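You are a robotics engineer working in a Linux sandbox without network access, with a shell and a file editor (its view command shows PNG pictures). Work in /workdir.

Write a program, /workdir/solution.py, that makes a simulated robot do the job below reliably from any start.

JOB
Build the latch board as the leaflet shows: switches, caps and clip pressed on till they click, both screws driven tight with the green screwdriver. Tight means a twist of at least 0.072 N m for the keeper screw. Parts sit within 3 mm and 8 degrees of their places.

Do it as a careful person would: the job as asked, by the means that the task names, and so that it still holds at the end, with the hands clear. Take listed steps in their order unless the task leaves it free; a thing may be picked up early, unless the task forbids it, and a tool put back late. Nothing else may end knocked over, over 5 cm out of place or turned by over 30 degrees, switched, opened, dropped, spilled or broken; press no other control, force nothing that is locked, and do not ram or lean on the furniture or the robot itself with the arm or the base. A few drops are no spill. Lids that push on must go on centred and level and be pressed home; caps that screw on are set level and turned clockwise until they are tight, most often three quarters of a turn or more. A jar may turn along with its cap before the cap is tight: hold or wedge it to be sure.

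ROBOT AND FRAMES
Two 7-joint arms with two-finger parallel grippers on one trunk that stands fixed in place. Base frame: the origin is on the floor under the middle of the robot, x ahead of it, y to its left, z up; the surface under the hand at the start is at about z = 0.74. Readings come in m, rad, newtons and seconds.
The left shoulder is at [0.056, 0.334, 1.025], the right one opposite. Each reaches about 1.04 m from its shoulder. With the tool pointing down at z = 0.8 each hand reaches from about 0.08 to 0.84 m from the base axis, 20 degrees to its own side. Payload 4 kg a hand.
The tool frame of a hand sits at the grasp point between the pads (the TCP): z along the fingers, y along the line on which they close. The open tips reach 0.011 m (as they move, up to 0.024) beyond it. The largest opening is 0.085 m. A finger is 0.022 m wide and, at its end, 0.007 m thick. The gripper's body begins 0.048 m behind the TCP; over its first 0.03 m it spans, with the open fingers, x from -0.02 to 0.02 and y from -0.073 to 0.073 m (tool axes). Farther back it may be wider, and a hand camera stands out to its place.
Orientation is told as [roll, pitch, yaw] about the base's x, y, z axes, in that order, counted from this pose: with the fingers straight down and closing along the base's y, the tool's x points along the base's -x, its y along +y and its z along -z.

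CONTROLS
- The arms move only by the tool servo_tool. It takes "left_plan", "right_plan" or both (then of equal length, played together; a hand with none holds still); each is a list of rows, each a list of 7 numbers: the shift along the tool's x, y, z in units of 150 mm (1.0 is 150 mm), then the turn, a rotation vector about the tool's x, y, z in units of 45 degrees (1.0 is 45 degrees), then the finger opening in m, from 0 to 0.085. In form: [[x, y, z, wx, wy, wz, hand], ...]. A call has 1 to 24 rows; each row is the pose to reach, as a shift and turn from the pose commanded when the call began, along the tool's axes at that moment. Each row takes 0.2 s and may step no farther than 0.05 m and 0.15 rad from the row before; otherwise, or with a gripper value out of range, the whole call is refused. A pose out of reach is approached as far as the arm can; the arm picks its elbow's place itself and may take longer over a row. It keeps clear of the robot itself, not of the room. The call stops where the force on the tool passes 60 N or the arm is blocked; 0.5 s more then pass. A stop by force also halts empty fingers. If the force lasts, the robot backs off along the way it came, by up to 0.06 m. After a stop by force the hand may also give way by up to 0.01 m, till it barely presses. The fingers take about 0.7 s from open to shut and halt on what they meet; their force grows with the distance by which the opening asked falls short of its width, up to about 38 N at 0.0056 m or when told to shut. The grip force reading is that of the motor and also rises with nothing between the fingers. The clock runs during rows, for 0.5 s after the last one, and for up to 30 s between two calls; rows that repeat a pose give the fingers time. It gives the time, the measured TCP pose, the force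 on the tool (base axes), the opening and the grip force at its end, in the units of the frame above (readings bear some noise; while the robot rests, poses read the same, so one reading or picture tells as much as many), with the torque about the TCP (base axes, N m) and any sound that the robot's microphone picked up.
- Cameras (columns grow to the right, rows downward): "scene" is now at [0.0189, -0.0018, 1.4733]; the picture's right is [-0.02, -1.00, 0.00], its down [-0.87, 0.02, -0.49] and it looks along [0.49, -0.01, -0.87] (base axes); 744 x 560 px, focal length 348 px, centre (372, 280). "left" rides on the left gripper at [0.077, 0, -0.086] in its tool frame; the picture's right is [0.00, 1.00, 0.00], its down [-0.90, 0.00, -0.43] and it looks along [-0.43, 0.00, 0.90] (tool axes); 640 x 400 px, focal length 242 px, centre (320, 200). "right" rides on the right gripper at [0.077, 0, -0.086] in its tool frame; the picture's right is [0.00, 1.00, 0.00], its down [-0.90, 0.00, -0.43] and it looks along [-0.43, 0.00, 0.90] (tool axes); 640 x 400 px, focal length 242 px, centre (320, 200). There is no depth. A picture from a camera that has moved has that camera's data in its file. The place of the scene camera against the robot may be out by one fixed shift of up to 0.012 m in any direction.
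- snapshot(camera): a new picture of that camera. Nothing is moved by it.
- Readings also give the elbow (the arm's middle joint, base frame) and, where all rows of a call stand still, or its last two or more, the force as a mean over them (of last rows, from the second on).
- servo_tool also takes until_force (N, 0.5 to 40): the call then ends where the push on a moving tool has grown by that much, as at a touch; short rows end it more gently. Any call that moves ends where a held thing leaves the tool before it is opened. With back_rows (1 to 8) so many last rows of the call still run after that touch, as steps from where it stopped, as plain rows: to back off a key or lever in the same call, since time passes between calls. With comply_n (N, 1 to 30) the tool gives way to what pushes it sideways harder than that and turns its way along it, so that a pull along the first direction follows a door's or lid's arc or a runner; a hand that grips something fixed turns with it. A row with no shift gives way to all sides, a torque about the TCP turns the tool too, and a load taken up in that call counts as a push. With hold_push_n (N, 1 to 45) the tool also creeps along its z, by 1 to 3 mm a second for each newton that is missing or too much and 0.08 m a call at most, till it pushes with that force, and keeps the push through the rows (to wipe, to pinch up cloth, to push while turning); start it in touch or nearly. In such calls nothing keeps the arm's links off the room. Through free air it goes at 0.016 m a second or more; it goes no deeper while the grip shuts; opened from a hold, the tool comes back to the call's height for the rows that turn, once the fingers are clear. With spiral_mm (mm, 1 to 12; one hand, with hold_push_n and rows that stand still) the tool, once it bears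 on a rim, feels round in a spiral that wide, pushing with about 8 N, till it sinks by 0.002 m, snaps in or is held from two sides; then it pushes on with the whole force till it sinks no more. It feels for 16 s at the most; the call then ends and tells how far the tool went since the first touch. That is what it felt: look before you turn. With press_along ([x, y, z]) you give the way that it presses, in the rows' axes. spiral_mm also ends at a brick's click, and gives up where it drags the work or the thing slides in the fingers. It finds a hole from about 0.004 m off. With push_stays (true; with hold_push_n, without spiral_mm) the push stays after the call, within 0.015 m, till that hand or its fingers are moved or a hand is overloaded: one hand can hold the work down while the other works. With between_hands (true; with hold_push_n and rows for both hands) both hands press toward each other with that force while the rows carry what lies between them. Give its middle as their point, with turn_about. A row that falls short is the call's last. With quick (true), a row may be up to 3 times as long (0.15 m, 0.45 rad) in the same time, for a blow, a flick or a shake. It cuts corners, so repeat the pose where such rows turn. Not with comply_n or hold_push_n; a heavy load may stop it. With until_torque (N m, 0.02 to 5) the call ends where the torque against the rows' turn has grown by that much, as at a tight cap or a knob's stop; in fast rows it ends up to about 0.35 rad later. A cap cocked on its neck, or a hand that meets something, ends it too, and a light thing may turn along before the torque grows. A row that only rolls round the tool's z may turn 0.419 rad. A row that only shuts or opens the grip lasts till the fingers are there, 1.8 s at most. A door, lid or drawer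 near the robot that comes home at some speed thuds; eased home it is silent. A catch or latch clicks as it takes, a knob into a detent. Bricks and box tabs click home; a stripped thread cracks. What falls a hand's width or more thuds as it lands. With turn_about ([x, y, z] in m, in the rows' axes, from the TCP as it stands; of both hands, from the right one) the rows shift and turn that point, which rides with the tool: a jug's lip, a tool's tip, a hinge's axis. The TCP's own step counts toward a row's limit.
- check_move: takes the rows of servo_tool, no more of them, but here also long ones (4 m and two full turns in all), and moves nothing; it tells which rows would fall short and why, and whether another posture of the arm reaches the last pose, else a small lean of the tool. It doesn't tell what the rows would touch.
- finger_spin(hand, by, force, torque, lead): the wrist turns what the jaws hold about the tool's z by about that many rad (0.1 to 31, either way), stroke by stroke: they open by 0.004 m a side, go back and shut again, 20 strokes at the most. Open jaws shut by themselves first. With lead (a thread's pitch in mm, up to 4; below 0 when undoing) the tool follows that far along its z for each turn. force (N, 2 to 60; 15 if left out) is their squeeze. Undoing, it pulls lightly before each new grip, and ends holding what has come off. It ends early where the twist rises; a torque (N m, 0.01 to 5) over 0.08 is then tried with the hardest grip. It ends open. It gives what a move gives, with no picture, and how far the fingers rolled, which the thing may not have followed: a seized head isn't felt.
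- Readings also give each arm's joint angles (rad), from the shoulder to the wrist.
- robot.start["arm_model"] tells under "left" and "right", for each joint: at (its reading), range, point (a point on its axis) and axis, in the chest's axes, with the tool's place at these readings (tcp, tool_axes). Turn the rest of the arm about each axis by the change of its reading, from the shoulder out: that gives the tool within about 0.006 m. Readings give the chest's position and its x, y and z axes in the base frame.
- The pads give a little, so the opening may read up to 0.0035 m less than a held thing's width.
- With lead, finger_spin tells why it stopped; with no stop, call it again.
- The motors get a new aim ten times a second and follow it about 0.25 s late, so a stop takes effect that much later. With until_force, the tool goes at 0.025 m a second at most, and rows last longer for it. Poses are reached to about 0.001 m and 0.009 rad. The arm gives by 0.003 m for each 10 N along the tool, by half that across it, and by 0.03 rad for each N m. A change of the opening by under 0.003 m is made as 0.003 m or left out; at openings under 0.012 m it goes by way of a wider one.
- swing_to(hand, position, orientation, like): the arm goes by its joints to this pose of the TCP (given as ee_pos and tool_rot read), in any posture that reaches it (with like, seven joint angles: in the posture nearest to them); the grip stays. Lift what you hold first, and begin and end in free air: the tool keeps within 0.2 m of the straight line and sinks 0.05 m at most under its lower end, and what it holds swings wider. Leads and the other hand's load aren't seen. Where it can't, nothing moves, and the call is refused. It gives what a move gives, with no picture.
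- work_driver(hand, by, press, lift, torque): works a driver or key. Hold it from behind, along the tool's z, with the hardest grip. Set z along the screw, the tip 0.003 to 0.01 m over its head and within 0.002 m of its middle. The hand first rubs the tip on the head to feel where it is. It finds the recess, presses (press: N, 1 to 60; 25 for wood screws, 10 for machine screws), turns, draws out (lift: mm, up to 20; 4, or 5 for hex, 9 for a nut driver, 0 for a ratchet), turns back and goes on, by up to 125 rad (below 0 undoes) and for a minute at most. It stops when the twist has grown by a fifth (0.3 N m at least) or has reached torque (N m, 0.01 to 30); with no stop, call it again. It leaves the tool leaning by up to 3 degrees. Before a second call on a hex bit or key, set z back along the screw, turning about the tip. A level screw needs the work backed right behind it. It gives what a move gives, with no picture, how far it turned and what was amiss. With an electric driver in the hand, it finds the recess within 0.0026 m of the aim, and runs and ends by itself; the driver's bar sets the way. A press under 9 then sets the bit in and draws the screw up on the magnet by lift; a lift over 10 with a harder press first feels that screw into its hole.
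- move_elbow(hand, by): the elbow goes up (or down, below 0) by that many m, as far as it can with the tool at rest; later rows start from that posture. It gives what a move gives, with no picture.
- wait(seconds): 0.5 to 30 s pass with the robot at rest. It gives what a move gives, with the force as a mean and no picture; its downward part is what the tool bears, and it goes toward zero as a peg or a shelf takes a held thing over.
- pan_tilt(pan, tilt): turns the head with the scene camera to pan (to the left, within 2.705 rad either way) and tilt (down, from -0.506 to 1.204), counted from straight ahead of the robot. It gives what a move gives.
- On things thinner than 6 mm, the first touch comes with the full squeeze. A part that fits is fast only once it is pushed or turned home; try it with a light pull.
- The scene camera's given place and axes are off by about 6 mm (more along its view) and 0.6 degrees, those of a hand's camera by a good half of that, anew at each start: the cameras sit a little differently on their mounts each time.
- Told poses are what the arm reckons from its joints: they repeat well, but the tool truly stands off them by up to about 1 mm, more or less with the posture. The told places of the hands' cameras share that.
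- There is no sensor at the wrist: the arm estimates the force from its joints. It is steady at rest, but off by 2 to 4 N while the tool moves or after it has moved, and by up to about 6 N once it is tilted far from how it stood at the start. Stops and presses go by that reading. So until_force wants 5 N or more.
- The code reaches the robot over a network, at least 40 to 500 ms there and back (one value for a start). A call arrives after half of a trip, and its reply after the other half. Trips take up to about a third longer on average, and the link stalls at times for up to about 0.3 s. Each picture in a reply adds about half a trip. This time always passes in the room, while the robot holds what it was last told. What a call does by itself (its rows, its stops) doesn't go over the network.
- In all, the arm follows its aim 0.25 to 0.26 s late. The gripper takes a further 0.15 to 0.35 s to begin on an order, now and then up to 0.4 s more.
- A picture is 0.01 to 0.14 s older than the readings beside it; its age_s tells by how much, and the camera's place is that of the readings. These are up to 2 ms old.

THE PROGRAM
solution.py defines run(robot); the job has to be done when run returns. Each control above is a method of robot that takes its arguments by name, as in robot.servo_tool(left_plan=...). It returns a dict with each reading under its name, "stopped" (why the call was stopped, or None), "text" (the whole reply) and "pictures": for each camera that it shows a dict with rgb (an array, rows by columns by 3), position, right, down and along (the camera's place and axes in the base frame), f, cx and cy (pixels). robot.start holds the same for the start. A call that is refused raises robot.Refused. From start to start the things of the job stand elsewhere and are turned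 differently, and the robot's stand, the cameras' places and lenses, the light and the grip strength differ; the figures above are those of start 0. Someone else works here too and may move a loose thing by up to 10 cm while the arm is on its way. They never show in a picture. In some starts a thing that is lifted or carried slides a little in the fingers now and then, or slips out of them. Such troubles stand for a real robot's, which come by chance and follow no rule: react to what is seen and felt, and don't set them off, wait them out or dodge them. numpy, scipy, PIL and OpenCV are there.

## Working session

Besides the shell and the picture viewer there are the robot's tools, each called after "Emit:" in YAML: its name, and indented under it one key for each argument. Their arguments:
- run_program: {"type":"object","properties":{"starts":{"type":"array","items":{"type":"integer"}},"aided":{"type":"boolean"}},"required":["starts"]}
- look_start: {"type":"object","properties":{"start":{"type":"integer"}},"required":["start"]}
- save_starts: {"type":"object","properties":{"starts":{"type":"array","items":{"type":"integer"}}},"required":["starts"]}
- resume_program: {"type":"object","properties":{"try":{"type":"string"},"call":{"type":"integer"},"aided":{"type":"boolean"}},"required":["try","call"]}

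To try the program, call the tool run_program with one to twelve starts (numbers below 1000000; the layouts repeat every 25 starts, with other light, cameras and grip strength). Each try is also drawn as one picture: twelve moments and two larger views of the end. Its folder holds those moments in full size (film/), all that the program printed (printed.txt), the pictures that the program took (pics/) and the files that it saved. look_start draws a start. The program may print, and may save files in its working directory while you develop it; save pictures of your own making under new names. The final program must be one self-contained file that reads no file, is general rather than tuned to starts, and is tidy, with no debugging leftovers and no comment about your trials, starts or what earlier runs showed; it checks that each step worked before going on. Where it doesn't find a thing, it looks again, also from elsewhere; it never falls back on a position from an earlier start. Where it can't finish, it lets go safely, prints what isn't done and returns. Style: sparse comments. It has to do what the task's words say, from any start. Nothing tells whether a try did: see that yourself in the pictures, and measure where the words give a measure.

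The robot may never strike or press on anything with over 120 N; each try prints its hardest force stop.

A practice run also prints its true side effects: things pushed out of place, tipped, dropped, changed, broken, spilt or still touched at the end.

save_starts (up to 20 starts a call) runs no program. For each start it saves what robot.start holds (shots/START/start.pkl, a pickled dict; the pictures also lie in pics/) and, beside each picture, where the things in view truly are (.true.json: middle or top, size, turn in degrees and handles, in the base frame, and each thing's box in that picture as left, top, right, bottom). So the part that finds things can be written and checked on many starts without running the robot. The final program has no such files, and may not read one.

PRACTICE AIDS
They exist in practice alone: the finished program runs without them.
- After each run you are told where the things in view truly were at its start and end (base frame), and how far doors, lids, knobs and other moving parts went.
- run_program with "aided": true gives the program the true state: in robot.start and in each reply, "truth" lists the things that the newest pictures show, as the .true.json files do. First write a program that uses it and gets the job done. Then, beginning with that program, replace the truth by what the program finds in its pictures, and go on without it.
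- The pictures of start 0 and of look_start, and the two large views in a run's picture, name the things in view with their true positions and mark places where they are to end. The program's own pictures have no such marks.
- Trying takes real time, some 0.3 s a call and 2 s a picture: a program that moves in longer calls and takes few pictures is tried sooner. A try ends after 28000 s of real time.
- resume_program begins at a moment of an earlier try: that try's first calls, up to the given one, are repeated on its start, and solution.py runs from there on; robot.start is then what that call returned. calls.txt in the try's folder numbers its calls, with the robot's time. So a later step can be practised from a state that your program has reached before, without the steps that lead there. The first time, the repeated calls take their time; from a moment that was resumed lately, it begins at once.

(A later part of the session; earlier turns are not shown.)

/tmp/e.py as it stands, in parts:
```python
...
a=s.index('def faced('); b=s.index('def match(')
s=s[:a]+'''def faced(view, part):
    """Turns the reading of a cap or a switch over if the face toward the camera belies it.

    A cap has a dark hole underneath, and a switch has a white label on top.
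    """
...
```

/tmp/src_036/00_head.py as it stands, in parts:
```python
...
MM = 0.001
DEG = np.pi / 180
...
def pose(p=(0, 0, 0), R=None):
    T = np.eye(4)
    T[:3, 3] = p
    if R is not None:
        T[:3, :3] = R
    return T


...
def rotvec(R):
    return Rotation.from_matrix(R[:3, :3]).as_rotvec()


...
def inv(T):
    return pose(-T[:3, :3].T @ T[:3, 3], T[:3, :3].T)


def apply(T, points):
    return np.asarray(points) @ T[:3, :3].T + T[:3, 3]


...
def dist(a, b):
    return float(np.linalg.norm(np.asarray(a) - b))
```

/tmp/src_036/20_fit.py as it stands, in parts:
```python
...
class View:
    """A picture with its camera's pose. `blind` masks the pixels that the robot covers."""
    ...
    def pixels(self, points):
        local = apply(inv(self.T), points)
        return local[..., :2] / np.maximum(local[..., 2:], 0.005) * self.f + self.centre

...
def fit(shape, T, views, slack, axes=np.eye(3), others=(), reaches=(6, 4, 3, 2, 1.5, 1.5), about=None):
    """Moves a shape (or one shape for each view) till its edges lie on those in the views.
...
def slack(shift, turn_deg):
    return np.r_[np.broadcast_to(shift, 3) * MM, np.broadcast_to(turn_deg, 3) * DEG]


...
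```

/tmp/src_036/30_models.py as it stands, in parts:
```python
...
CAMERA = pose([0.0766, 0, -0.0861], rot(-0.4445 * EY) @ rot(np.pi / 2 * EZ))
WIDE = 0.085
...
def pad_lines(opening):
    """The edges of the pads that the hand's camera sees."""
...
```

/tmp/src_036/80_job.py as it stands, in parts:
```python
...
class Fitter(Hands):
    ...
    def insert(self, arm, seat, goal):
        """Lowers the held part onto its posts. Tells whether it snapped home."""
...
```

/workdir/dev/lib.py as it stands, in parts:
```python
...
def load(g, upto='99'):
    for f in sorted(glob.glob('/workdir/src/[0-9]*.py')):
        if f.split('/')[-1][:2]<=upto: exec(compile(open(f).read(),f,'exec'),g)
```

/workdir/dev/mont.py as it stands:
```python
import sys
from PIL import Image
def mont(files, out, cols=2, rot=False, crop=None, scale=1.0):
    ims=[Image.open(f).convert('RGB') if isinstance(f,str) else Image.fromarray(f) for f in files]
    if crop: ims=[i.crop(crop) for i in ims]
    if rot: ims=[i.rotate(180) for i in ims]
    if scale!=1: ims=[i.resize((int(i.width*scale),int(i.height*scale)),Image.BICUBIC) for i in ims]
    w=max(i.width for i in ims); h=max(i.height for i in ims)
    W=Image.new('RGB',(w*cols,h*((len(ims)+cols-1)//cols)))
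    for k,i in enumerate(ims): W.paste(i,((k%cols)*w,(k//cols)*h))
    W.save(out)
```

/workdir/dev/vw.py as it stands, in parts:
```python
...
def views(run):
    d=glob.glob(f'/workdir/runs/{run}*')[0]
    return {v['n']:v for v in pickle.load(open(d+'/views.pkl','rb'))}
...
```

```bash
cd /workdir && cat dev/trace.py dev/lib.py dev/vw.py dev/ed.py; ls runs/036_start12 runs/036_start12/pics | head -40; head -60 runs/036_start12/log.txt
```

```text
# ---- development tracing
import re, pickle, traceback, time as _time
np.set_printoptions(precision=1, suppress=True, linewidth=220)
_LOG = open('log.txt', 'w'); _N = [0, 0, 0.0]; _DEPTH = [0]; _JOINTS = []; _JOB = []
def log(*a):
    print(f"{_N[0]:4d} {_N[2]:6.0f} " + ' ' * _DEPTH[0], *a, file=_LOG, flush=True)
def fmt(x):
    if isinstance(x, Arm): return x.name[0].upper()
    if isinstance(x, Kind): return x.name
    if isinstance(x, Seat): return f"<{x.kind.name} {x.local[0,3]*1000:.0f},{x.local[1,3]*1000:.0f}>"
    if isinstance(x, Part): return f"<{x.kind.name} r{x.rest} {x.place[:2]*1000} yaw{np.arctan2(*(x.T@inv(x.kind.rests[x.rest][0]))[1::-1,0])/DEG:.0f} s{x.score:.2f}>"
    if isinstance(x, Transfer): return f"<T {fmt(x.arm)} w{x.grip.width*1000:.0f}/{x.opening*1000:.0f} lean{np.arccos(min(1,-x.tool[2,2]))/DEG:.0f} roll{x.roll/DEG:.0f} st{x.arm.strain(x.tool):.1f} ->{x.rest} g{apply(inv(x.G),x.grip.point)*1000}>"
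    if isinstance(x, View): return f"pic{getattr(x,'n','?')}"
    if isinstance(x, np.ndarray) and x.shape == (4, 4): return f"{x[:3,3]*1000}{rotvec(x)/DEG}"
    if isinstance(x, np.ndarray) and x.shape == (3,): return f"{x*1000}"
    if isinstance(x, np.ndarray): return '..'
    if isinstance(x, (float, np.floating)): return f"{x:.3g}"
    if isinstance(x, (tuple, list)): return '(' + ' '.join(fmt(k) for k in x[:4]) + ')'
    if isinstance(x, (Bench, Shape, Hands, dict)): return ''
    return str(x)[:60]
_call = Link.call
def _traced_call(self, control, **k):
    r = _call(self, control, **k); _N[0] += 1; _N[2] = r.get('time', _N[2])
    if control == 'snapshot': return r
    _JOINTS.append((_N[0], {a: r[a] for a in r if 'joint angles' in a or 'ee_pos' in a or 'tool_rot' in a}))
    hand = k.get('hand') or ('left' if 'left_plan' in k else 'right')
    s = [re.sub(r'; the commanded pose.*', '', l).replace('the force on the tool changed by as much as was asked', 'FORCE') for l in r['text'].split('\n') if not re.match(r'(left|right)[_ ]|chest|head pan|time|stops so far|hardest', l)]
    o = {a: b for a, b in k.items() if 'plan' not in a and a not in ('press_along', 'turn_about', 'like', 'orientation', 'position')}
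    if s or o or _VERBOSE: log('.', hand[0], len(k.get(hand + '_plan', [])), o or '', np.array(r[hand + '_ee_pos']) * 1000, 'F', np.array(r[hand + '_wrist_force']), f"Mz{r[hand+'_moment'][2]:.2f} w{r[hand+'_opening']*1000:.1f}", ' | '.join(s)[:260])
    return r
Link.call = _traced_call; _VERBOSE = False
_look = Arm.look
_VIEWS = []
def _traced_look(self):
    v = _look(self); v.n = _N[0]; _VIEWS.append(dict(n=v.n, arm=self.name, T=self.T, cam=v.T, w=self.opening, f=v.f, centre=v.centre, mat=self.mat, load=self.load and (self.load.kind.name, self.load.T), board=_JOB[0].bench.board, truth=self.link.readings.get('truth'), jpg=cv2.imencode('.png', v.rgb.astype('u1'))[1])); _true_hold(self); return v
Arm.look = _traced_look
def _wrap(owner, name, after=None, before=True):
    f = owner[name] if isinstance(owner, dict) else getattr(owner, name)
    def g(*a, **k):
        if before: log(name, *[fmt(x) for x in a])
        pre = after(a, None, None) if after else None
        _DEPTH[0] += 1
        try: r = f(*a, **k)
        except Exception as e:
            _DEPTH[0] -= 1; log('!!', name, type(e).__name__, e); raise
        _DEPTH[0] -= 1
        if after: log('=', name, after(a, r, pre or 0))
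        elif r is not None or not before: log('=', name, fmt(r))
        return r
    if isinstance(owner, dict): owner[name] = g
    else: setattr(owner, name, g)
def _hold(a, r, pre):
    if pre is None: return [a[1].load.T]
    k = a[1].load.kind
    return f"{fmt(a[2])} ok {r} d{(apply(a[1].load.T,k.middle)-apply(pre[0],k.middle))*1000} r{rotvec(a[1].load.T@inv(pre[0]))/DEG}"
def _board(a, r, pre):
    b = a[0].bench.board
    if pre is None: return [b]
    return f"{fmt(a[1])} found {fmt(r)} d{(apply(b@inv(pre[0]),a[2])-a[2])*1000} r{rotvec(b@inv(pre[0]))/DEG}"
for _n in 'install take pick lay_down insert press shove recover regroup survey inspect lose fetch_driver return_driver drive hand_over thread_bar report set_aside search withdraw finish bed fish retrieve dislodge align_bar seize'.split():
    if hasattr(Job, _n): _wrap(Job, _n)
for _n in 'approach find touch'.split(): _wrap(Job, _n, before=False)
_wrap(globals(), 'plan', before=False)
def _drv(a, r, pre):
    if pre is None: return [a[1].load.T]
    return f"found {fmt(r)} tip {apply(a[1].load.T,TIP)*1000} d{(apply(a[1].load.T,TIP)-apply(pre[0],TIP))*1000} r{rotvec(a[1].load.T@inv(pre[0]))/DEG}"
_wrap(Job, 'measure_driver', _drv, False); _wrap(Job, 'true_up', _drv, False); _wrap(Job, 'line_up', lambda a, r, pre: [0] if pre is None else f'tip {apply(a[1].load.T,TIP)*1000} head {a[0].head(a[2])*1000}', False)
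def _ver(a, r, pre):
    if pre is None: return [0]
    P = a[0].bench.board @ a[2].local
    return f"{fmt(a[1])} " + ('NONE' if r is None else f"{(apply(r,a[2].kind.middle)-apply(P,a[2].kind.middle))*1000} r{rotvec(r@inv(P))/DEG}")
_wrap(Job, 'verify', _ver, False)
_NAMES = {'clip': 'wire clip', 'cap': 'push cap', 'spring': 'spring', 'screw': 'keeper screw', 'black switch': 'black micro', 'red switch': 'red micro', 'grey switch': 'grey micro'}
def _true_hold(arm):
    if not arm.load or not arm.link.readings.get('truth'): return
    p = apply(arm.T @ arm.load.T, arm.load.kind.middle); n = _NAMES.get(arm.load.kind.name, arm.load.kind.name)
    c = [t for t in arm.link.readings['truth'] if n in t['name'] and 'centre' in t and dist(t['centre'], p) < 0.03]
    if c:
        t = min(c, key=lambda t: dist(t['centre'], p)); log('  truth in hand', (t['centre'] - p) @ arm.T[:3, :3] * 1000, 'tilt', t.get('tilt'))
_wrap(Job, 'measure_hold', _hold, False); _wrap(Job, 'measure_board', _board, False)
_wrap(Job, 'find_bar', lambda a, r, pre: [0] if pre is None else f"{fmt(a[1])} {fmt(inv(a[0].bench.board @ BAR_SEAT) @ r[0])} {r[1]:.2f}", False)
_wrap(globals(), 'plan_pinch', before=False)
_HULLS = []
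def _hull(a, r, pre):
    if pre is None: return [0]
    b = a[0].bench
    _HULLS.append(dict(views=[v.n for v in a[0].views], kind=a[0].kind.name, place=a[1], within=a[2], known=a[0]._also, board=b.board, fixture=b.fixture, tape=b.tape, big=b.big, heights=b.heights, seated=len(b.seated), loose=[(p.kind.name, p.rest, p.T) for p in b.loose]))
    pickle.dump(_HULLS, open('hulls.pkl', 'wb'))
    return 'NONE' if r is None else f"{len(r)} mid {r.mean(0)*1000} size {np.ptp(r,axis=0)*1000} low {r[:,2].min()*1000:.1f}"
_wrap(Stray, 'hull', _hull, False)
_sinit = Stray.__init__
def _traced_sinit(self, bench, kind, views, also=()): self._also = list(also); _sinit(self, bench, kind, views, also)
Stray.__init__ = _traced_sinit
def _spose(a, r, pre):
    if pre is None: return [0]
    k = a[0].kind; m = apply(r, k.middle); n = _NAMES.get(k.name, k.name)
    tr = [t for t in _JOB[0].link.readings.get('truth') or [] if n in t['name'] and 'centre' in t and dist(t['centre'], m) < 0.06]
    return f"{m*1000} tilt {np.arccos(np.clip(r[2,2],-1,1))/DEG:.0f} " + ' '.join(f"err {(m-t['centre'])*1000} true tilt {t.get('tilt')}" for t in tr)
_wrap(Stray, 'pose', _spose, False)
_init = Job.__init__
def _traced_init(self, robot): _init(self, robot); _JOB.append(self)
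Job.__init__ = _traced_init
_run = run
def run(robot):
    try: _run(robot)
    except Exception: log(traceback.format_exc()); print(traceback.format_exc()[-150:])
    finally: log('end'); pickle.dump(_JOINTS, open('joints.pkl', 'wb')); pickle.dump(_VIEWS, open('views.pkl', 'wb'))
import glob, sys, pickle
sys.path.insert(0,'/workdir/dev')
from mont import mont
def load(g, upto='99'):
    for f in sorted(glob.glob('/workdir/src/[0-9]*.py')):
        if f.split('/')[-1][:2]<=upto: exec(compile(open(f).read(),f,'exec'),g)
import sys,pickle; sys.path.insert(0,'/workdir/dev')
import numpy as np, cv2, glob
from mont import mont
def views(run):
    d=glob.glob(f'/workdir/runs/{run}*')[0]
    return {v['n']:v for v in pickle.load(open(d+'/views.pkl','rb'))}
def rgb(v): return cv2.imdecode(v['jpg'],1)
def view(g,v,classify=True):
    pic=dict(rgb=rgb(v),f=v['f'],cx=v['centre'][0]+.5,cy=v['centre'][1]+.5,right=[1,0,0],down=[0,1,0],along=[0,0,1],position=[0,0,0])
    w=g['View'](pic,v['cam'])
    for s in g['gripper'](v['w']).solids[4:]: w.paint(s,v['T'],w.blind)
    w.blind=cv2.dilate(w.blind,np.ones((3,3),np.uint8)); w.opening=v['w']; w.tool=v['T']
    return g['classify'](w,v['mat']) if classify else w
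if __name__=='__main__':
    # vw.py out cols crop scale run:n ...
    ims=[]
    for a in sys.argv[5:]:
        r,ns=a.split(':'); V=views(r)
        for n in ns.split(','):
            n=int(n); k=max(m for m in V if m<=n); ims.append(rgb(V[k]))
    crop=eval(sys.argv[3])
    mont(ims,sys.argv[1],int(sys.argv[2]),crop=crop,scale=float(sys.argv[4]))
def sub(p,a,b,n=1):
    p={'A':'40_arm','H':'70_hands','J':'80_job','D':'90_driver','S':'55_seeing','B':'60_bench','P':'65_plan','K':'50_kinds','M':'30_models','F':'20_fit'}.get(p,p)
    p=p if '/' in p else f'/workdir/src/{p}.py'
    s=open(p).read(); assert s.count(a)>=1,(p,a); open(p,'w').write(s.replace(a,b) if n==0 else s.replace(a,b,n))
runs/036_start12:
calls.txt
film
film.png
joints.pkl
log.txt
pics
printed.txt
solution.py
views.pkl

runs/036_start12/pics:
000_left.json
000_left.png
000_right.json
000_right.png
000_scene.json
000_scene.png
001_scene.json
001_scene.png
007_left.json
007_left.png
009_left.json
009_left.png
012_left.json
012_left.png
014_left.json
014_left.png
015_left.json
015_left.png
018_left.json
018_left.png
020_left.json
020_left.png
023_left.json
023_left.png
025_left.json
025_left.png
027_left.json
027_left.png
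   1      0  survey 
  44     60  !! survey Trouble the board was not found
  44     60  recover  the board was not found
  44     60  survey 
  71     99  install  <black switch -58,30>
  71     99   take  black switch ..
  71     99     search  black switch [ 800.9 -567.5  740. ] (0.181 0.181)
  71     99      inspect  [ 800.9 -567.5  740. ] 0.181 ()
  73    134      = inspect pic73
  73    134      inspect  [ 800.9 -567.5  740. ] 0.181 (pic73)
  75    138      = inspect pic75
  75    138     = search False
  75    138     search  black switch [ 656.3 -299.3  740. ] (0.181 0.181)
  75    138      inspect  [ 656.3 -299.3  740. ] 0.181 ()
  77    141      = inspect pic77
  77    141      inspect  [ 656.3 -299.3  740. ] 0.181 (pic77)
  79    145      = inspect pic79
  79    145     = search False
  79    145     search  black switch [ 831.  -325.5  740. ] (0.181 0.181)
  79    145      inspect  [ 831.  -325.5  740. ] 0.181 ()
  81    148      = inspect pic81
  81    148      inspect  [ 831.  -325.5  740. ] 0.181 (pic81)
  83    151      = inspect pic83
  83    151     = search False
  83    151     survey 
 113    209    = find (<black switch r0 [585. 209.] yaw39 s0.91>)
 113    209    = plan <T L w17/29 lean30 roll0 st0.0 ->-1 g[-2.   0.  24.8]>
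 118    234    = approach <black switch r0 [585.6 209.1] yaw38 s0.97>
 118    234    pick  <black switch r0 [585.6 209.1] yaw38 s0.97> <T L w17/29 lean30 roll0 st0.0 ->-1 g[-2.   0.  24.8]>
 120    238     . l 6 {'until_force': 6} [577.7 204.6 765.1] F [0.7 0.6 1.9] Mz0.25 w29.5 stopped in row 6 (left hand): FORCE
 122    241   = take <T L w17/29 lean30 roll0 st0.0 ->-1 g[-2.   0.  24.8]>
 122    241   insert  L <black switch -58,30> [721.7 -22.2 750. ][  0.   -0.  -90.2]
 124    246    = measure_hold pic124 ok True d[-0.9  0.2  0.1] r[ 0.   0.2 -0.6]
 124    246    = measure_board (pic124) found 0.778 d[1.3 0.6 0. ] r[-0.  -0.   0.2]
 126    249    . l 6 {'until_force': 6} [723.6 -17.8 778. ] F [-2.1  0.8  3.4] Mz0.20 w17.3 
 126    249   = insert False
 129    252    = measure_board (pic129) found 0.759 d[ 0.6 -0.1  0.2] r[-0.  -0.   0.1]
 129    252   = verify pic129 [ 0.7  0.5 -0.2] r[ 0.6 -0.  -0.1]
 129    252   press  <black switch -58,30>
 132    257     . l 6 {'until_force': 6} [723.4 -19.4 787.4] F [-1.1  0.2 -0.2] Mz0.22 w0.0 stopped in row 6 (left hand): FORCE
 132    257    = touch 0.000609
 133    259    . l 8 {'hold_push_n': 30} [723.3 -19.5 786.1] F [-15.9   8.5  29.7] Mz-0.02 w0.0 heard: snap
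 135    260    = measure_board (pic135) found 0.774 d[-1.4 -0.  -0.6] r[-0.  -0.   0.2]
 135    260   = verify pic135 [-0.1  0.3 -0.5] r[-0.4 -0.2 -1.7]
 135    260  install  <red switch 0,30>
 135    260   take  red switch ..
 135    260    = find (<red switch r0 [623.3 106.3] yaw160 s0.90>)
 135    260    = plan <T R w17/29 lean15 roll0 st0.0 ->-1 g[-0.  0. 23.]>
 138    272    = approach <red switch r0 [622.8 107.9] yaw160 s0.74>
 138    272    pick  <red switch r0 [622.8 107.9] yaw160 s0.74> <T R w17/29 lean15 roll0 st0.0 ->-1 g[-0.  0. 23.]>
 140    276     . r 6 {'until_force': 6} [614.6 109.3 765.4] F [-1.3  0.5  1. ] Mz-0.06 w28.8 stopped in row 6 (right hand): FORCE
 142    279   = take <T R w17/29 lean15 roll0 st0.0 ->-1 g[-0.  0. 23.]>
 142    279   insert  R <red switch 0,30> [722.5 -79.8 749.8][ -0.   -0.  -89.8]
 144    283    = measure_hold pic144 ok False d[ 2.9 -1.3  0.1] r[-0.   0.6  0.1]
 144    283   !! insert Trouble the red switch slid in the fingers
 144    283  !! install Trouble the red switch slid in the fingers
 144    283  recover  the red switch slid in the fingers
 145    284   set_aside  R
 145    284    lay_down  R [389.1 -58.8 740. ][0. 0. 0.] 0 0.02
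 147    290     . r 6 {'until_force': 6} [404.9 -57.  766.6] F [ 0.   0.9 -0.6] Mz0.18 w16.7 stopped in row 6 (right hand): FORCE
```

```bash
cd /workdir && cat > /tmp/c1.py <<'E'
import sys; sys.path.insert(0,'dev')
from lib import *; load(globals())
from vw import *
import json,glob
np.set_printoptions(precision=2,suppress=True,linewidth=200)
for d in sorted(glob.glob('runs/03[4-6]_*')):
    V=pickle.load(open(d+'/views.pkl','rb'))
    out=[]
    for arm in ('left','right'):
        v=[x for x in V if x['arm']==arm][0]
        m=inv(v['T'])@v['cam']
        out.append(f"{arm} d{(m[:3,3]-CAMERA[:3,3])*1000} r{rotvec(m@inv(CAMERA))/DEG} f{v['f']:.1f}")
    print(d,*out)
E
python /tmp/c1.py; ls runs/036_start12/pics | sed -n 36,80p | tr '\n' ' '; sed -n 1,45p runs/036_start12/calls.txt | cut -c1-150
```

```text
runs/034_start50 left d[ 0.61  3.4  -3.16] r[ 0.06 -0.26 -0.09] f242.0 right d[-2.99 -3.51  6.75] r[-0.09  0.25 -0.13] f242.0
runs/034_start53 left d[0.76 2.82 0.04] r[-0.05 -0.08  0.17] f242.0 right d[ 4.25 -0.98  1.8 ] r[-0.14 -0.13 -0.3 ] f242.0
runs/034_start59 left d[ 5.24 -2.97  5.48] r[ 0.06 -0.13  0.47] f242.0 right d[-3.44  0.13 -1.91] r[ 0.12 -0.11  0.1 ] f242.0
runs/034_start60 left d[ 3.45 -1.25 -8.01] r[-0.07 -0.29 -0.04] f242.0 right d[0.58 0.03 1.58] r[0.05 0.04 0.07] f242.0
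runs/034_start61 left d[ 1.23 -1.44 -3.35] r[-0.06  0.04 -0.06] f242.0 right d[-0.06  0.26  2.25] r[ 0.05 -0.21  0.31] f242.0
runs/035_start78 left d[ 0.78 -0.02 -5.46] r[-0.14 -0.03  0.07] f242.0 right d[-1.22  1.31 -1.29] r[-0.16  0.11  0.2 ] f242.0
runs/035_start81 left d[ 3.12  0.09 -6.45] r[-0.14  0.2   0.25] f242.0 right d[-4.84 -1.85  2.57] r[-0.16 -0.18  0.15] f242.0
runs/036_start12 left d[ 3.1  -1.56  2.69] r[ 0.08 -0.19  0.04] f242.0 right d[ 0.83 -3.59  2.76] r[-0.09  0.02  0.11] f242.0
runs/036_start13 left d[-0.65 -0.09 -2.4 ] r[ 0.22 -0.04 -0.02] f242.0 right d[-0.73  1.04 -2.25] r[ 0.01  0.04 -0.08] f242.0
runs/036_start14 left d[2.01 3.45 0.02] r[ 0.01  0.17 -0.34] f242.0 right d[ 0.6  -2.06  2.81] r[ 0.16 -0.01 -0.06] f242.0
runs/036_start15 left d[ 0.72  1.39 -1.11] r[-0.08  0.07  0.16] f242.0 right d[-3.02  3.52  3.03] r[-0.37  0.19  0.1 ] f242.0
runs/036_start16 left d[ 0.43 -0.74 -3.04] r[ 0.03 -0.11  0.  ] f242.0 right d[-4.64  1.63  6.89] r[0.02 0.07 0.03] f242.0
runs/036_start17 left d[ 2.03 -3.75 -5.43] r[ 0.23  0.05 -0.02] f242.0 right d[ 1.89  3.15 -1.2 ] r[ 0.13 -0.06 -0.12] f242.0
040_right.png 041_right.json 041_right.png 044_right.json 044_right.png 046_right.json 046_right.png 049_right.json 049_right.png 051_right.json 051_right.png 053_right.json 053_right.png 059_left.json 059_left.png 061_left.json 061_left.png 064_left.json 064_left.png 066_left.json 066_left.png 069_left.json 069_left.png 071_left.json 071_left.png 075_right.json 075_right.png 077_right.json 077_right.png 080_right.json 080_right.png 082_right.json 082_right.png 085_right.json 085_right.png 087_right.json 087_right.png 090_right.json 090_right.png 092_right.json 092_right.png 094_right.json 094_right.png 097_right.json 097_right.png 1 0.2 s snapshot
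2 2.7 s servo_tool
3 4.4 s servo_tool
4 7.2 s servo_tool
5 9.4 s servo_tool
6 9.5 s snapshot
7 11.9 s servo_tool
8 12.0 s snapshot
9 14.1 s servo_tool
10 14.2 s snapshot
11 16.8 s servo_tool
12 16.9 s snapshot
13 17.3 s snapshot
14 19.7 s servo_tool
15 19.8 s snapshot
16 22.1 s servo_tool
17 22.2 s snapshot
18 25.2 s servo_tool
19 25.3 s snapshot
20 27.7 s servo_tool
21 27.8 s snapshot
22 30.1 s servo_tool
23 30.3 s snapshot
24 34.2 s servo_tool
25 37.2 s servo_tool
26 39.2 s servo_tool
27 39.4 s snapshot
28 41.7 s servo_tool
29 41.8 s snapshot
30 44.0 s servo_tool
31 44.1 s snapshot
32 46.6 s servo_tool
33 46.8 s snapshot
34 47.3 s snapshot
35 49.7 s servo_tool
36 49.8 s snapshot
37 52.1 s servo_tool
38 52.3 s snapshot
39 55.1 s servo_tool
40 55.2 s snapshot
41 57.5 s servo_tool
42 57.7 s snapshot
43 60.0 s servo_tool
44 60.2 s snapshot
45 63.9 s servo_tool
```

```bash
cd /workdir && cat dev/mont.py; ls runs/036_start12/pics | grep png | head -30 | tr '\n' ' '; cat runs/036_start12/pics/033_right.json; ls shots | head -30; ls dev
```

```text
import sys
from PIL import Image
def mont(files, out, cols=2, rot=False, crop=None, scale=1.0):
    ims=[Image.open(f).convert('RGB') if isinstance(f,str) else Image.fromarray(f) for f in files]
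    if crop: ims=[i.crop(crop) for i in ims]
    if rot: ims=[i.rotate(180) for i in ims]
    if scale!=1: ims=[i.resize((int(i.width*scale),int(i.height*scale)),Image.BICUBIC) for i in ims]
    w=max(i.width for i in ims); h=max(i.height for i in ims)
    W=Image.new('RGB',(w*cols,h*((len(ims)+cols-1)//cols)))
    for k,i in enumerate(ims): W.paste(i,((k%cols)*w,(k//cols)*h))
    W.save(out)
000_left.png 000_right.png 000_scene.png 001_scene.png 007_left.png 009_left.png 012_left.png 014_left.png 015_left.png 018_left.png 020_left.png 023_left.png 025_left.png 027_left.png 033_right.png 035_right.png 038_right.png 040_right.png 041_right.png 044_right.png 046_right.png 049_right.png 051_right.png 053_right.png 059_left.png 061_left.png 064_left.png 066_left.png 069_left.png 071_left.png {"position": [0.3324, -0.3598, 0.9896], "right": [0.0022, 1.0, -0.0009], "down": [0.9027, -0.0017, 0.4303], "along": [0.4303, -0.0018, -0.9027], "f": 242.0, "cx": 320.0, "cy": 200.0, "age_s": 0.032}0
1
10
11
2
3
4
5
6
7
8
9
_t.py
base0.py
build.py
capv.py
dimfit.py
drv.sh
e1.py
e2.py
e3.py
ed.py
fake.py
fin.py
fit_all.py
fit_board.py
fit_driver.py
fit_fing.py
fit_parts.py
fk.py
he.py
hl.py
lib.py
mont.py
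r1.py
r2.py
r3.py
r4.py
rectparts.py
s1.py
scr.py
showlog.py
slides.py
sv.py
t_see.py
top.py
trace.py
vw.py
x0.py
x1.py
x10.py
x2.py
x3.py
x4.py
x5.py
x6.py
x7.py
x8.py
x9.py
y1.py
y2.py
```

```bash
cd /workdir && cat > /tmp/c2.py <<'E'
import sys; sys.path.insert(0,'dev')
from lib import *; load(globals())
from vw import *
import json,glob
from PIL import Image
np.set_printoptions(precision=2,suppress=True,linewidth=200)
d='runs/036_start12'
V=pickle.load(open(d+'/views.pkl','rb'))
v=[x for x in V if x['arm']=='right'][0]
m=inv(v['T'])@v['cam']
fs=sorted(glob.glob(d+'/pics/*_right.png'))[1:5]
ims=[]
for f,o in zip(fs,(0.055,0.012,0.03,WIDE)):
    pic=json.load(open(f[:-3]+'json')); pic['rgb']=np.array(Image.open(f).convert('RGB'))
    w=View(pic,m)
    im=cv2.resize(pic['rgb'],None,fx=3,fy=3,interpolation=cv2.INTER_CUBIC)
    for u in w.pixels(pad_lines(o).points): cv2.circle(im,tuple(np.rint((u+.5)*3-.5).astype(int)),1,(255,0,0),-1)
    ims.append(im[600:1200,360:1560])
mont(ims,'/tmp/a.png',2,scale=0.8)
E
python /tmp/c2.py
```

```text
(no output)
```

View /tmp/a.png

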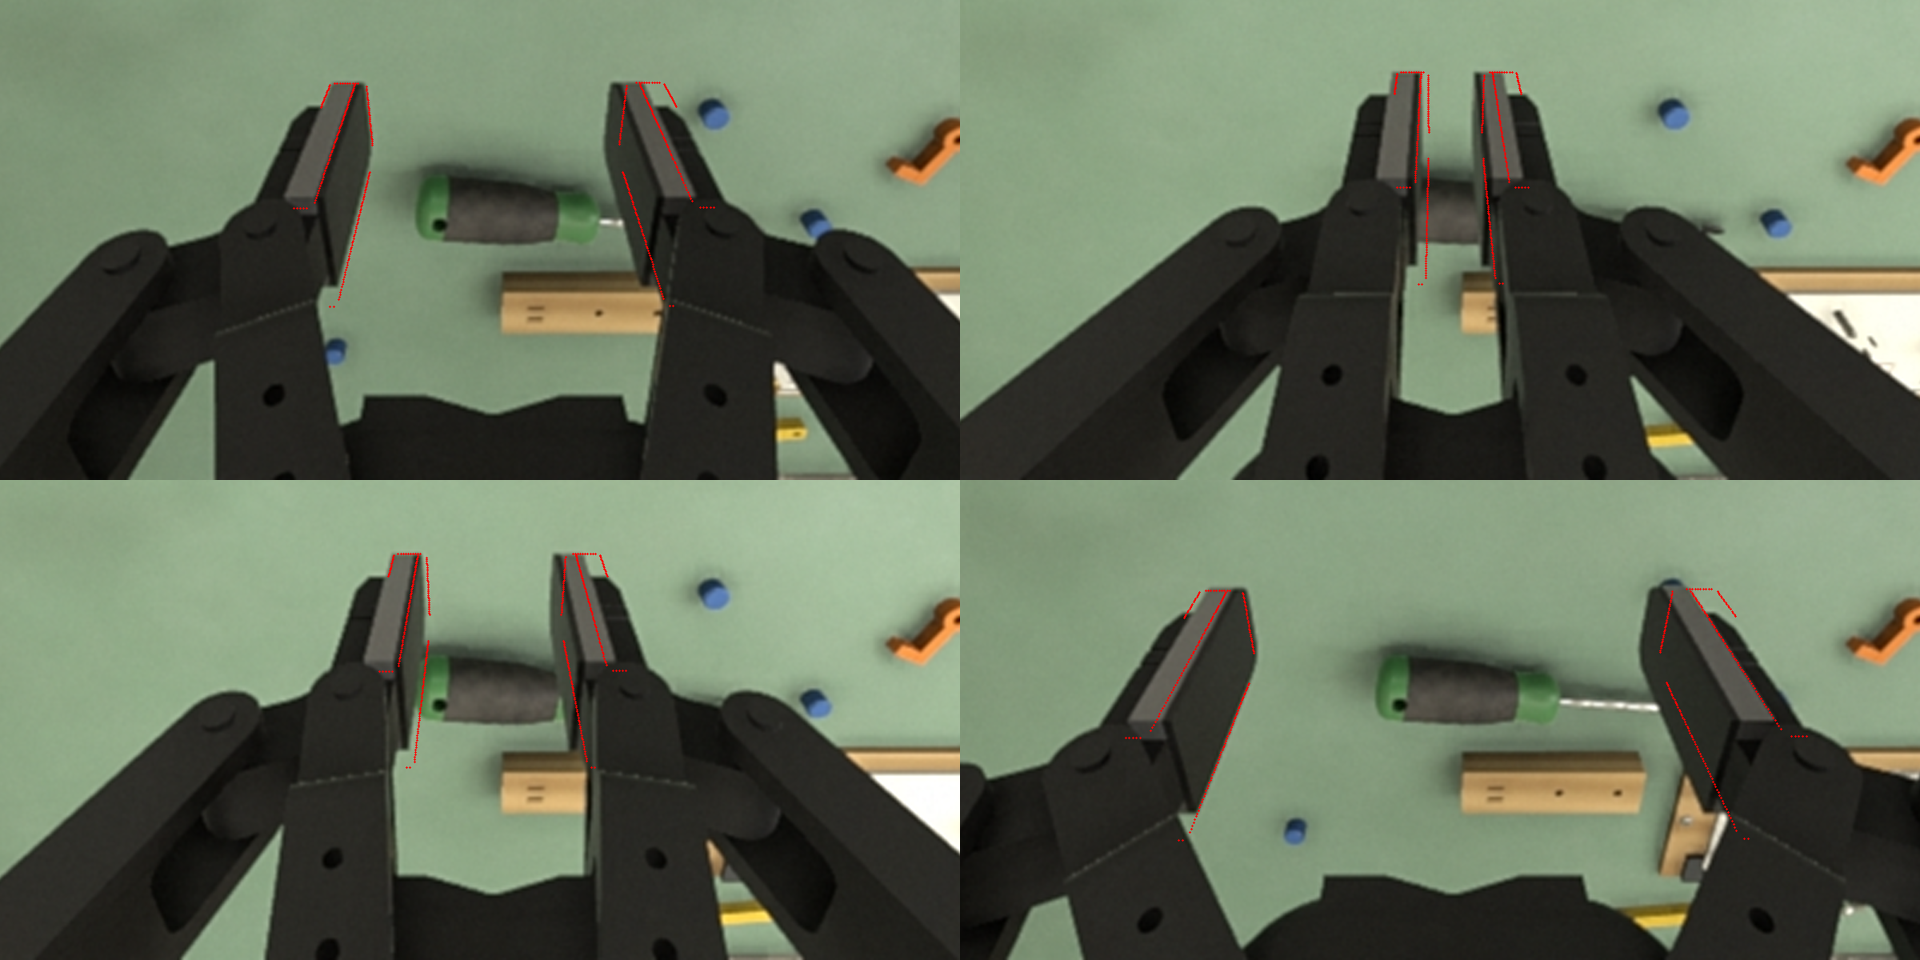

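```bash
cd /workdir && cat > /tmp/c3.py <<'E'
import sys; sys.path.insert(0,'dev')
from lib import *; load(globals())
import json,glob,os,time,re
from PIL import Image
np.set_printoptions(precision=2,suppress=True,linewidth=200)
seen=set(); data=[]
for d in sorted(glob.glob('runs/0[1-3]*_start*'),reverse=True):
    s=d.split('start')[1]
    if s in seen or not os.path.exists(d+'/solution.py') or '(0.055, 0.012, 0.03, WIDE)' not in open(d+'/solution.py').read(): continue
    c=open(d+'/calls.txt').read().split('\n')
    ok=True; rec=[]
    for arm in ('left','right'):
        fs=sorted(glob.glob(d+f'/pics/*_{arm}.png'))[1:5]
        if len(fs)<4: ok=False; break
        pics=[]
        for f in fs:
            pic=json.load(open(f[:-3]+'json')); pic['rgb']=np.array(Image.open(f).convert('RGB')); pics.append(pic)
        if np.ptp([p['position'] for p in pics],axis=0).max()>0.003: ok=False; break
        rec.append((d,arm,pics))
    if ok: seen.add(s); data+=rec
print(len(data),sorted(map(int,seen)))
pickle.dump(data,open('/tmp/calib.pkl','wb'))
E
python /tmp/c3.py
```

```text
58 [0, 1, 2, 3, 4, 5, 6, 7, 12, 13, 14, 15, 16, 17, 50, 52, 53, 55, 56, 58, 59, 60, 61, 75, 76, 77, 78, 80, 81]
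```

```bash
cd /workdir && cat > /tmp/c4.py <<'E'
import sys; sys.path.insert(0,'dev')
from lib import *; load(globals())
import time
np.set_printoptions(precision=2,suppress=True,linewidth=200)
data=pickle.load(open('/tmp/calib.pkl','rb'))
eye, across = CAMERA[:3, 3], CAMERA[:3, :3]
def final(shapes,views,rough):
    return fit(shapes, max(rough, key=lambda r: r[1])[0], views, slack(3, 0.15), reaches=(2, 1.5, 1.5), about=eye)
for d,arm,pics in data:
    views=[View(p,CAMERA) for p in pics]; shapes=[pad_lines(o) for o in (0.055,0.012,0.03,WIDE)]
    t=time.time()
    r0=[fit(shapes, pose(across @ [a, b, 0] * MM), views, slack(3, 0.01), reaches=(6, 6, 4, 3, 2, 1.5), about=eye) for a in (-4, 0, 4) for b in (-4, 0, 4)]
    T0,f0=final(shapes,views,r0); t1=time.time()
    r1=[fit(shapes, pose(across @ [a, b, c] * MM), views, slack(3, 0.01), reaches=(6, 6, 4, 3, 2, 1.5), about=eye) for a in (-8,-4, 0, 4,8) for b in (-8,-4, 0, 4,8) for c in (-7,0,7)]
    T1,f1=final(shapes,views,r1)
    fs=np.array([r[1] for r in r1]); same=np.array([dist(r[0][:3,3],max(r1,key=lambda r:r[1])[0][:3,3])<1*MM for r in r1])
    print(d[5:],arm,f"{f0:.2f} {f1:.2f} diff {dist(apply(T0,eye),apply(T1,eye))/MM:.1f}",(apply(inv(T1),eye)-eye)@across/MM,'hits',same.sum(),f"2nd {fs[~same].max():.2f} t {t1-t:.1f}",flush=True)
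E
OMP_NUM_THREADS=1 python /tmp/c4.py
```

```text
036_start17 left 0.76 0.76 diff 0.0 [-3.89  0.4  -5.92] hits 10 2nd 0.32 t 0.2
036_start17 right 0.88 0.88 diff 0.0 [ 3.17 -1.11 -1.76] hits 9 2nd 0.26 t 0.2
036_start16 left 0.82 0.82 diff 0.0 [-0.61  1.11 -2.59] hits 11 2nd 0.34 t 0.2
036_start16 right 0.84 0.84 diff 0.0 [1.69 1.42 8.56] hits 13 2nd 0.55 t 0.2
036_start15 left 0.87 0.87 diff 0.0 [ 1.4  -0.06 -1.04] hits 12 2nd 0.34 t 0.2
036_start15 right 0.82 0.82 diff 0.0 [3.36 1.32 3.98] hits 9 2nd 0.62 t 0.2
036_start14 left 0.82 0.82 diff 0.0 [ 3.64 -1.82 -0.55] hits 10 2nd 0.26 t 0.2
036_start14 right 0.75 0.75 diff 0.0 [-2.04 -1.61  2.66] hits 10 2nd 0.58 t 0.2
036_start13 left 0.79 0.79 diff 0.0 [-0.24  1.7  -1.7 ] hits 10 2nd 0.30 t 0.2
036_start13 right 0.80 0.80 diff 0.0 [ 1.01  1.74 -1.45] hits 10 2nd 0.61 t 0.2
036_start12 left 0.87 0.87 diff 0.0 [-1.56 -3.96  1.4 ] hits 8 2nd 0.47 t 0.2
036_start12 right 0.27 0.83 diff 8.7 [-1.52 -3.04 -6.02] hits 5 2nd 0.63 t 0.2
035_start81 left 0.74 0.74 diff 0.0 [ 0.07 -0.11 -6.84] hits 9 2nd 0.21 t 0.2
035_start81 right 0.86 0.86 diff 0.0 [-1.83  3.28  4.61] hits 11 2nd 0.64 t 0.2
035_start78 left 0.80 0.80 diff 0.0 [-0.2   1.73 -4.97] hits 11 2nd 0.36 t 0.2
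035_start78 right 0.86 0.86 diff 0.0 [ 1.29  1.78 -0.35] hits 12 2nd 0.59 t 0.2
034_start61 left 0.81 0.81 diff 0.0 [-1.42  0.19 -3.77] hits 11 2nd 0.23 t 0.2
034_start61 right 0.91 0.91 diff 0.0 [ 0.3  -0.67  2.33] hits 10 2nd 0.40 t 0.2
034_start60 left 0.79 0.79 diff 0.0 [-1.14  0.45 -8.25] hits 8 2nd 0.45 t 0.2
034_start60 right 0.83 0.83 diff 0.0 [ 0.01 -1.08  1.58] hits 8 2nd 0.65 t 0.2
034_start59 left 0.84 0.84 diff 0.0 [-2.95 -6.85  3.  ] hits 8 2nd 0.41 t 0.2
034_start59 right 0.87 0.87 diff 0.0 [0.06 4.21 0.02] hits 9 2nd 0.42 t 0.2
034_start53 left 0.90 0.90 diff 0.0 [ 2.79 -0.49  0.12] hits 8 2nd 0.29 t 0.2
034_start53 right 0.85 0.85 diff 0.0 [-0.89 -4.3   0.04] hits 9 2nd 0.25 t 0.2
034_start50 left 0.82 0.82 diff 0.0 [ 3.42  1.01 -2.77] hits 11 2nd 0.29 t 0.2
034_start50 right 0.86 0.86 diff 0.0 [-3.53 -0.39  7.24] hits 11 2nd 0.41 t 0.2
033_start76 left 0.79 0.79 diff 0.0 [ 1.48  0.35 -3.82] hits 8 2nd 0.24 t 0.2
033_start76 right 0.77 0.77 diff 0.0 [2.47 1.56 6.45] hits 7 2nd 0.46 t 0.2
032_start80 left 0.78 0.78 diff 0.0 [-2.47  1.23  6.53] hits 8 2nd 0.52 t 0.2
032_start80 right 0.82 0.82 diff 0.0 [-0.99 -5.91 -0.36] hits 8 2nd 0.41 t 0.2
032_start77 left 0.86 0.86 diff 0.0 [-4.67 -1.12 -3.91] hits 10 2nd 0.25 t 0.2
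032_start77 right 0.79 0.79 diff 0.0 [-0.84 -1.86 -0.21] hits 12 2nd 0.38 t 0.2
032_start75 left 0.86 0.86 diff 0.0 [-0.53 -0.48  9.77] hits 5 2nd 0.70 t 0.2
032_start75 right 0.91 0.91 diff 0.0 [-1.63  1.74  4.97] hits 12 2nd 0.30 t 0.2
031_start0 left 0.83 0.83 diff 0.0 [-0.04  1.65  2.63] hits 11 2nd 0.28 t 0.2
031_start0 right 0.90 0.90 diff 0.0 [ 3.05 -1.81 -3.12] hits 8 2nd 0.28 t 0.2
029_start58 left 0.91 0.91 diff 0.0 [-2.41 -1.33  1.84] hits 9 2nd 0.43 t 0.2
029_start58 right 0.73 0.73 diff 0.0 [ 2.05  2.46 -0.35] hits 10 2nd 0.44 t 0.2
029_start56 left 0.79 0.79 diff 0.0 [3.91 2.76 2.56] hits 9 2nd 0.37 t 0.2
029_start56 right 0.83 0.83 diff 0.0 [ 2.84 -1.23 -1.17] hits 8 2nd 0.63 t 0.2
029_start55 left 0.89 0.89 diff 0.0 [ 2.87  1.15 -5.2 ] hits 5 2nd 0.29 t 0.2
029_start55 right 0.85 0.85 diff 0.0 [-1.6   1.43 -1.44] hits 11 2nd 0.25 t 0.2
029_start52 left 0.75 0.75 diff 0.0 [-2.77  0.55 -1.26] hits 12 2nd 0.36 t 0.2
029_start52 right 0.91 0.91 diff 0.0 [ 0.86 -2.17  3.14] hits 12 2nd 0.26 t 0.2
028_start7 left 0.28 0.28 diff 0.0 [-1.65  1.49 -2.84] hits 6 2nd 0.17 t 0.2
028_start7 right 0.83 0.83 diff 0.0 [2.8  3.81 3.75] hits 10 2nd 0.46 t 0.2
024_start4 left 0.87 0.87 diff 0.0 [-1.63  0.71 -1.75] hits 8 2nd 0.26 t 0.2
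024_start4 right 0.84 0.84 diff 0.0 [-0.47 -1.2  -6.11] hits 9 2nd 0.24 t 0.2
024_start1 left 0.83 0.83 diff 0.0 [4.41 0.31 4.22] hits 11 2nd 0.29 t 0.2
024_start1 right 0.82 0.82 diff 0.0 [0.51 1.22 1.58] hits 10 2nd 0.41 t 0.2
021_start6 left 0.79 0.79 diff 0.0 [0.07 1.56 7.02] hits 9 2nd 0.35 t 0.2
021_start6 right 0.79 0.79 diff 0.0 [-1.65 -0.3  -2.21] hits 7 2nd 0.42 t 0.2
020_start5 left 0.85 0.85 diff 0.0 [ 0.7  -1.02  6.52] hits 10 2nd 0.45 t 0.2
020_start5 right 0.84 0.84 diff 0.0 [-1.86  0.86  2.86] hits 15 2nd 0.22 t 0.2
020_start3 left 0.80 0.80 diff 0.0 [-2.51  1.27  2.99] hits 9 2nd 0.26 t 0.2
020_start3 right 0.91 0.91 diff 0.0 [-1.02  0.83  9.93] hits 12 2nd 0.33 t 0.2
020_start2 left 0.78 0.78 diff 0.0 [ 1.68 -1.78  0.31] hits 8 2nd 0.28 t 0.2
020_start2 right 0.80 0.80 diff 0.0 [-0.13 -0.62 -0.56] hits 12 2nd 0.22 t 0.2
```

```bash
cd /workdir && ls runs/028_start7/pics | grep png | head -12 | tr '\n' ' '; head -14 runs/028_start7/calls.txt; python - <<'E'
import sys; sys.path.insert(0,'dev')
import pickle
from mont import mont
for d,arm,pics in pickle.load(open('/tmp/calib.pkl','rb')):
    if d.endswith('028_start7') and arm=='left': mont([p['rgb'] for p in pics],'/tmp/a.png',2)
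E
```

```text
430_right.png 431_scene.png 440_left.png 442_left.png 444_left.png 446_left.png 447_left.png 449_left.png 451_left.png 453_left.png 456_left.png 458_left.png 1 3.5 s servo_tool
2 5.9 s servo_tool
3 8.3 s servo_tool
4 8.6 s snapshot
5 11.2 s servo_tool
6 11.5 s snapshot
7 14.2 s servo_tool
8 14.5 s snapshot
9 17.3 s servo_tool
10 17.6 s snapshot
11 18.2 s snapshot
12 20.7 s servo_tool
13 21.0 s snapshot
14 23.6 s servo_tool
```

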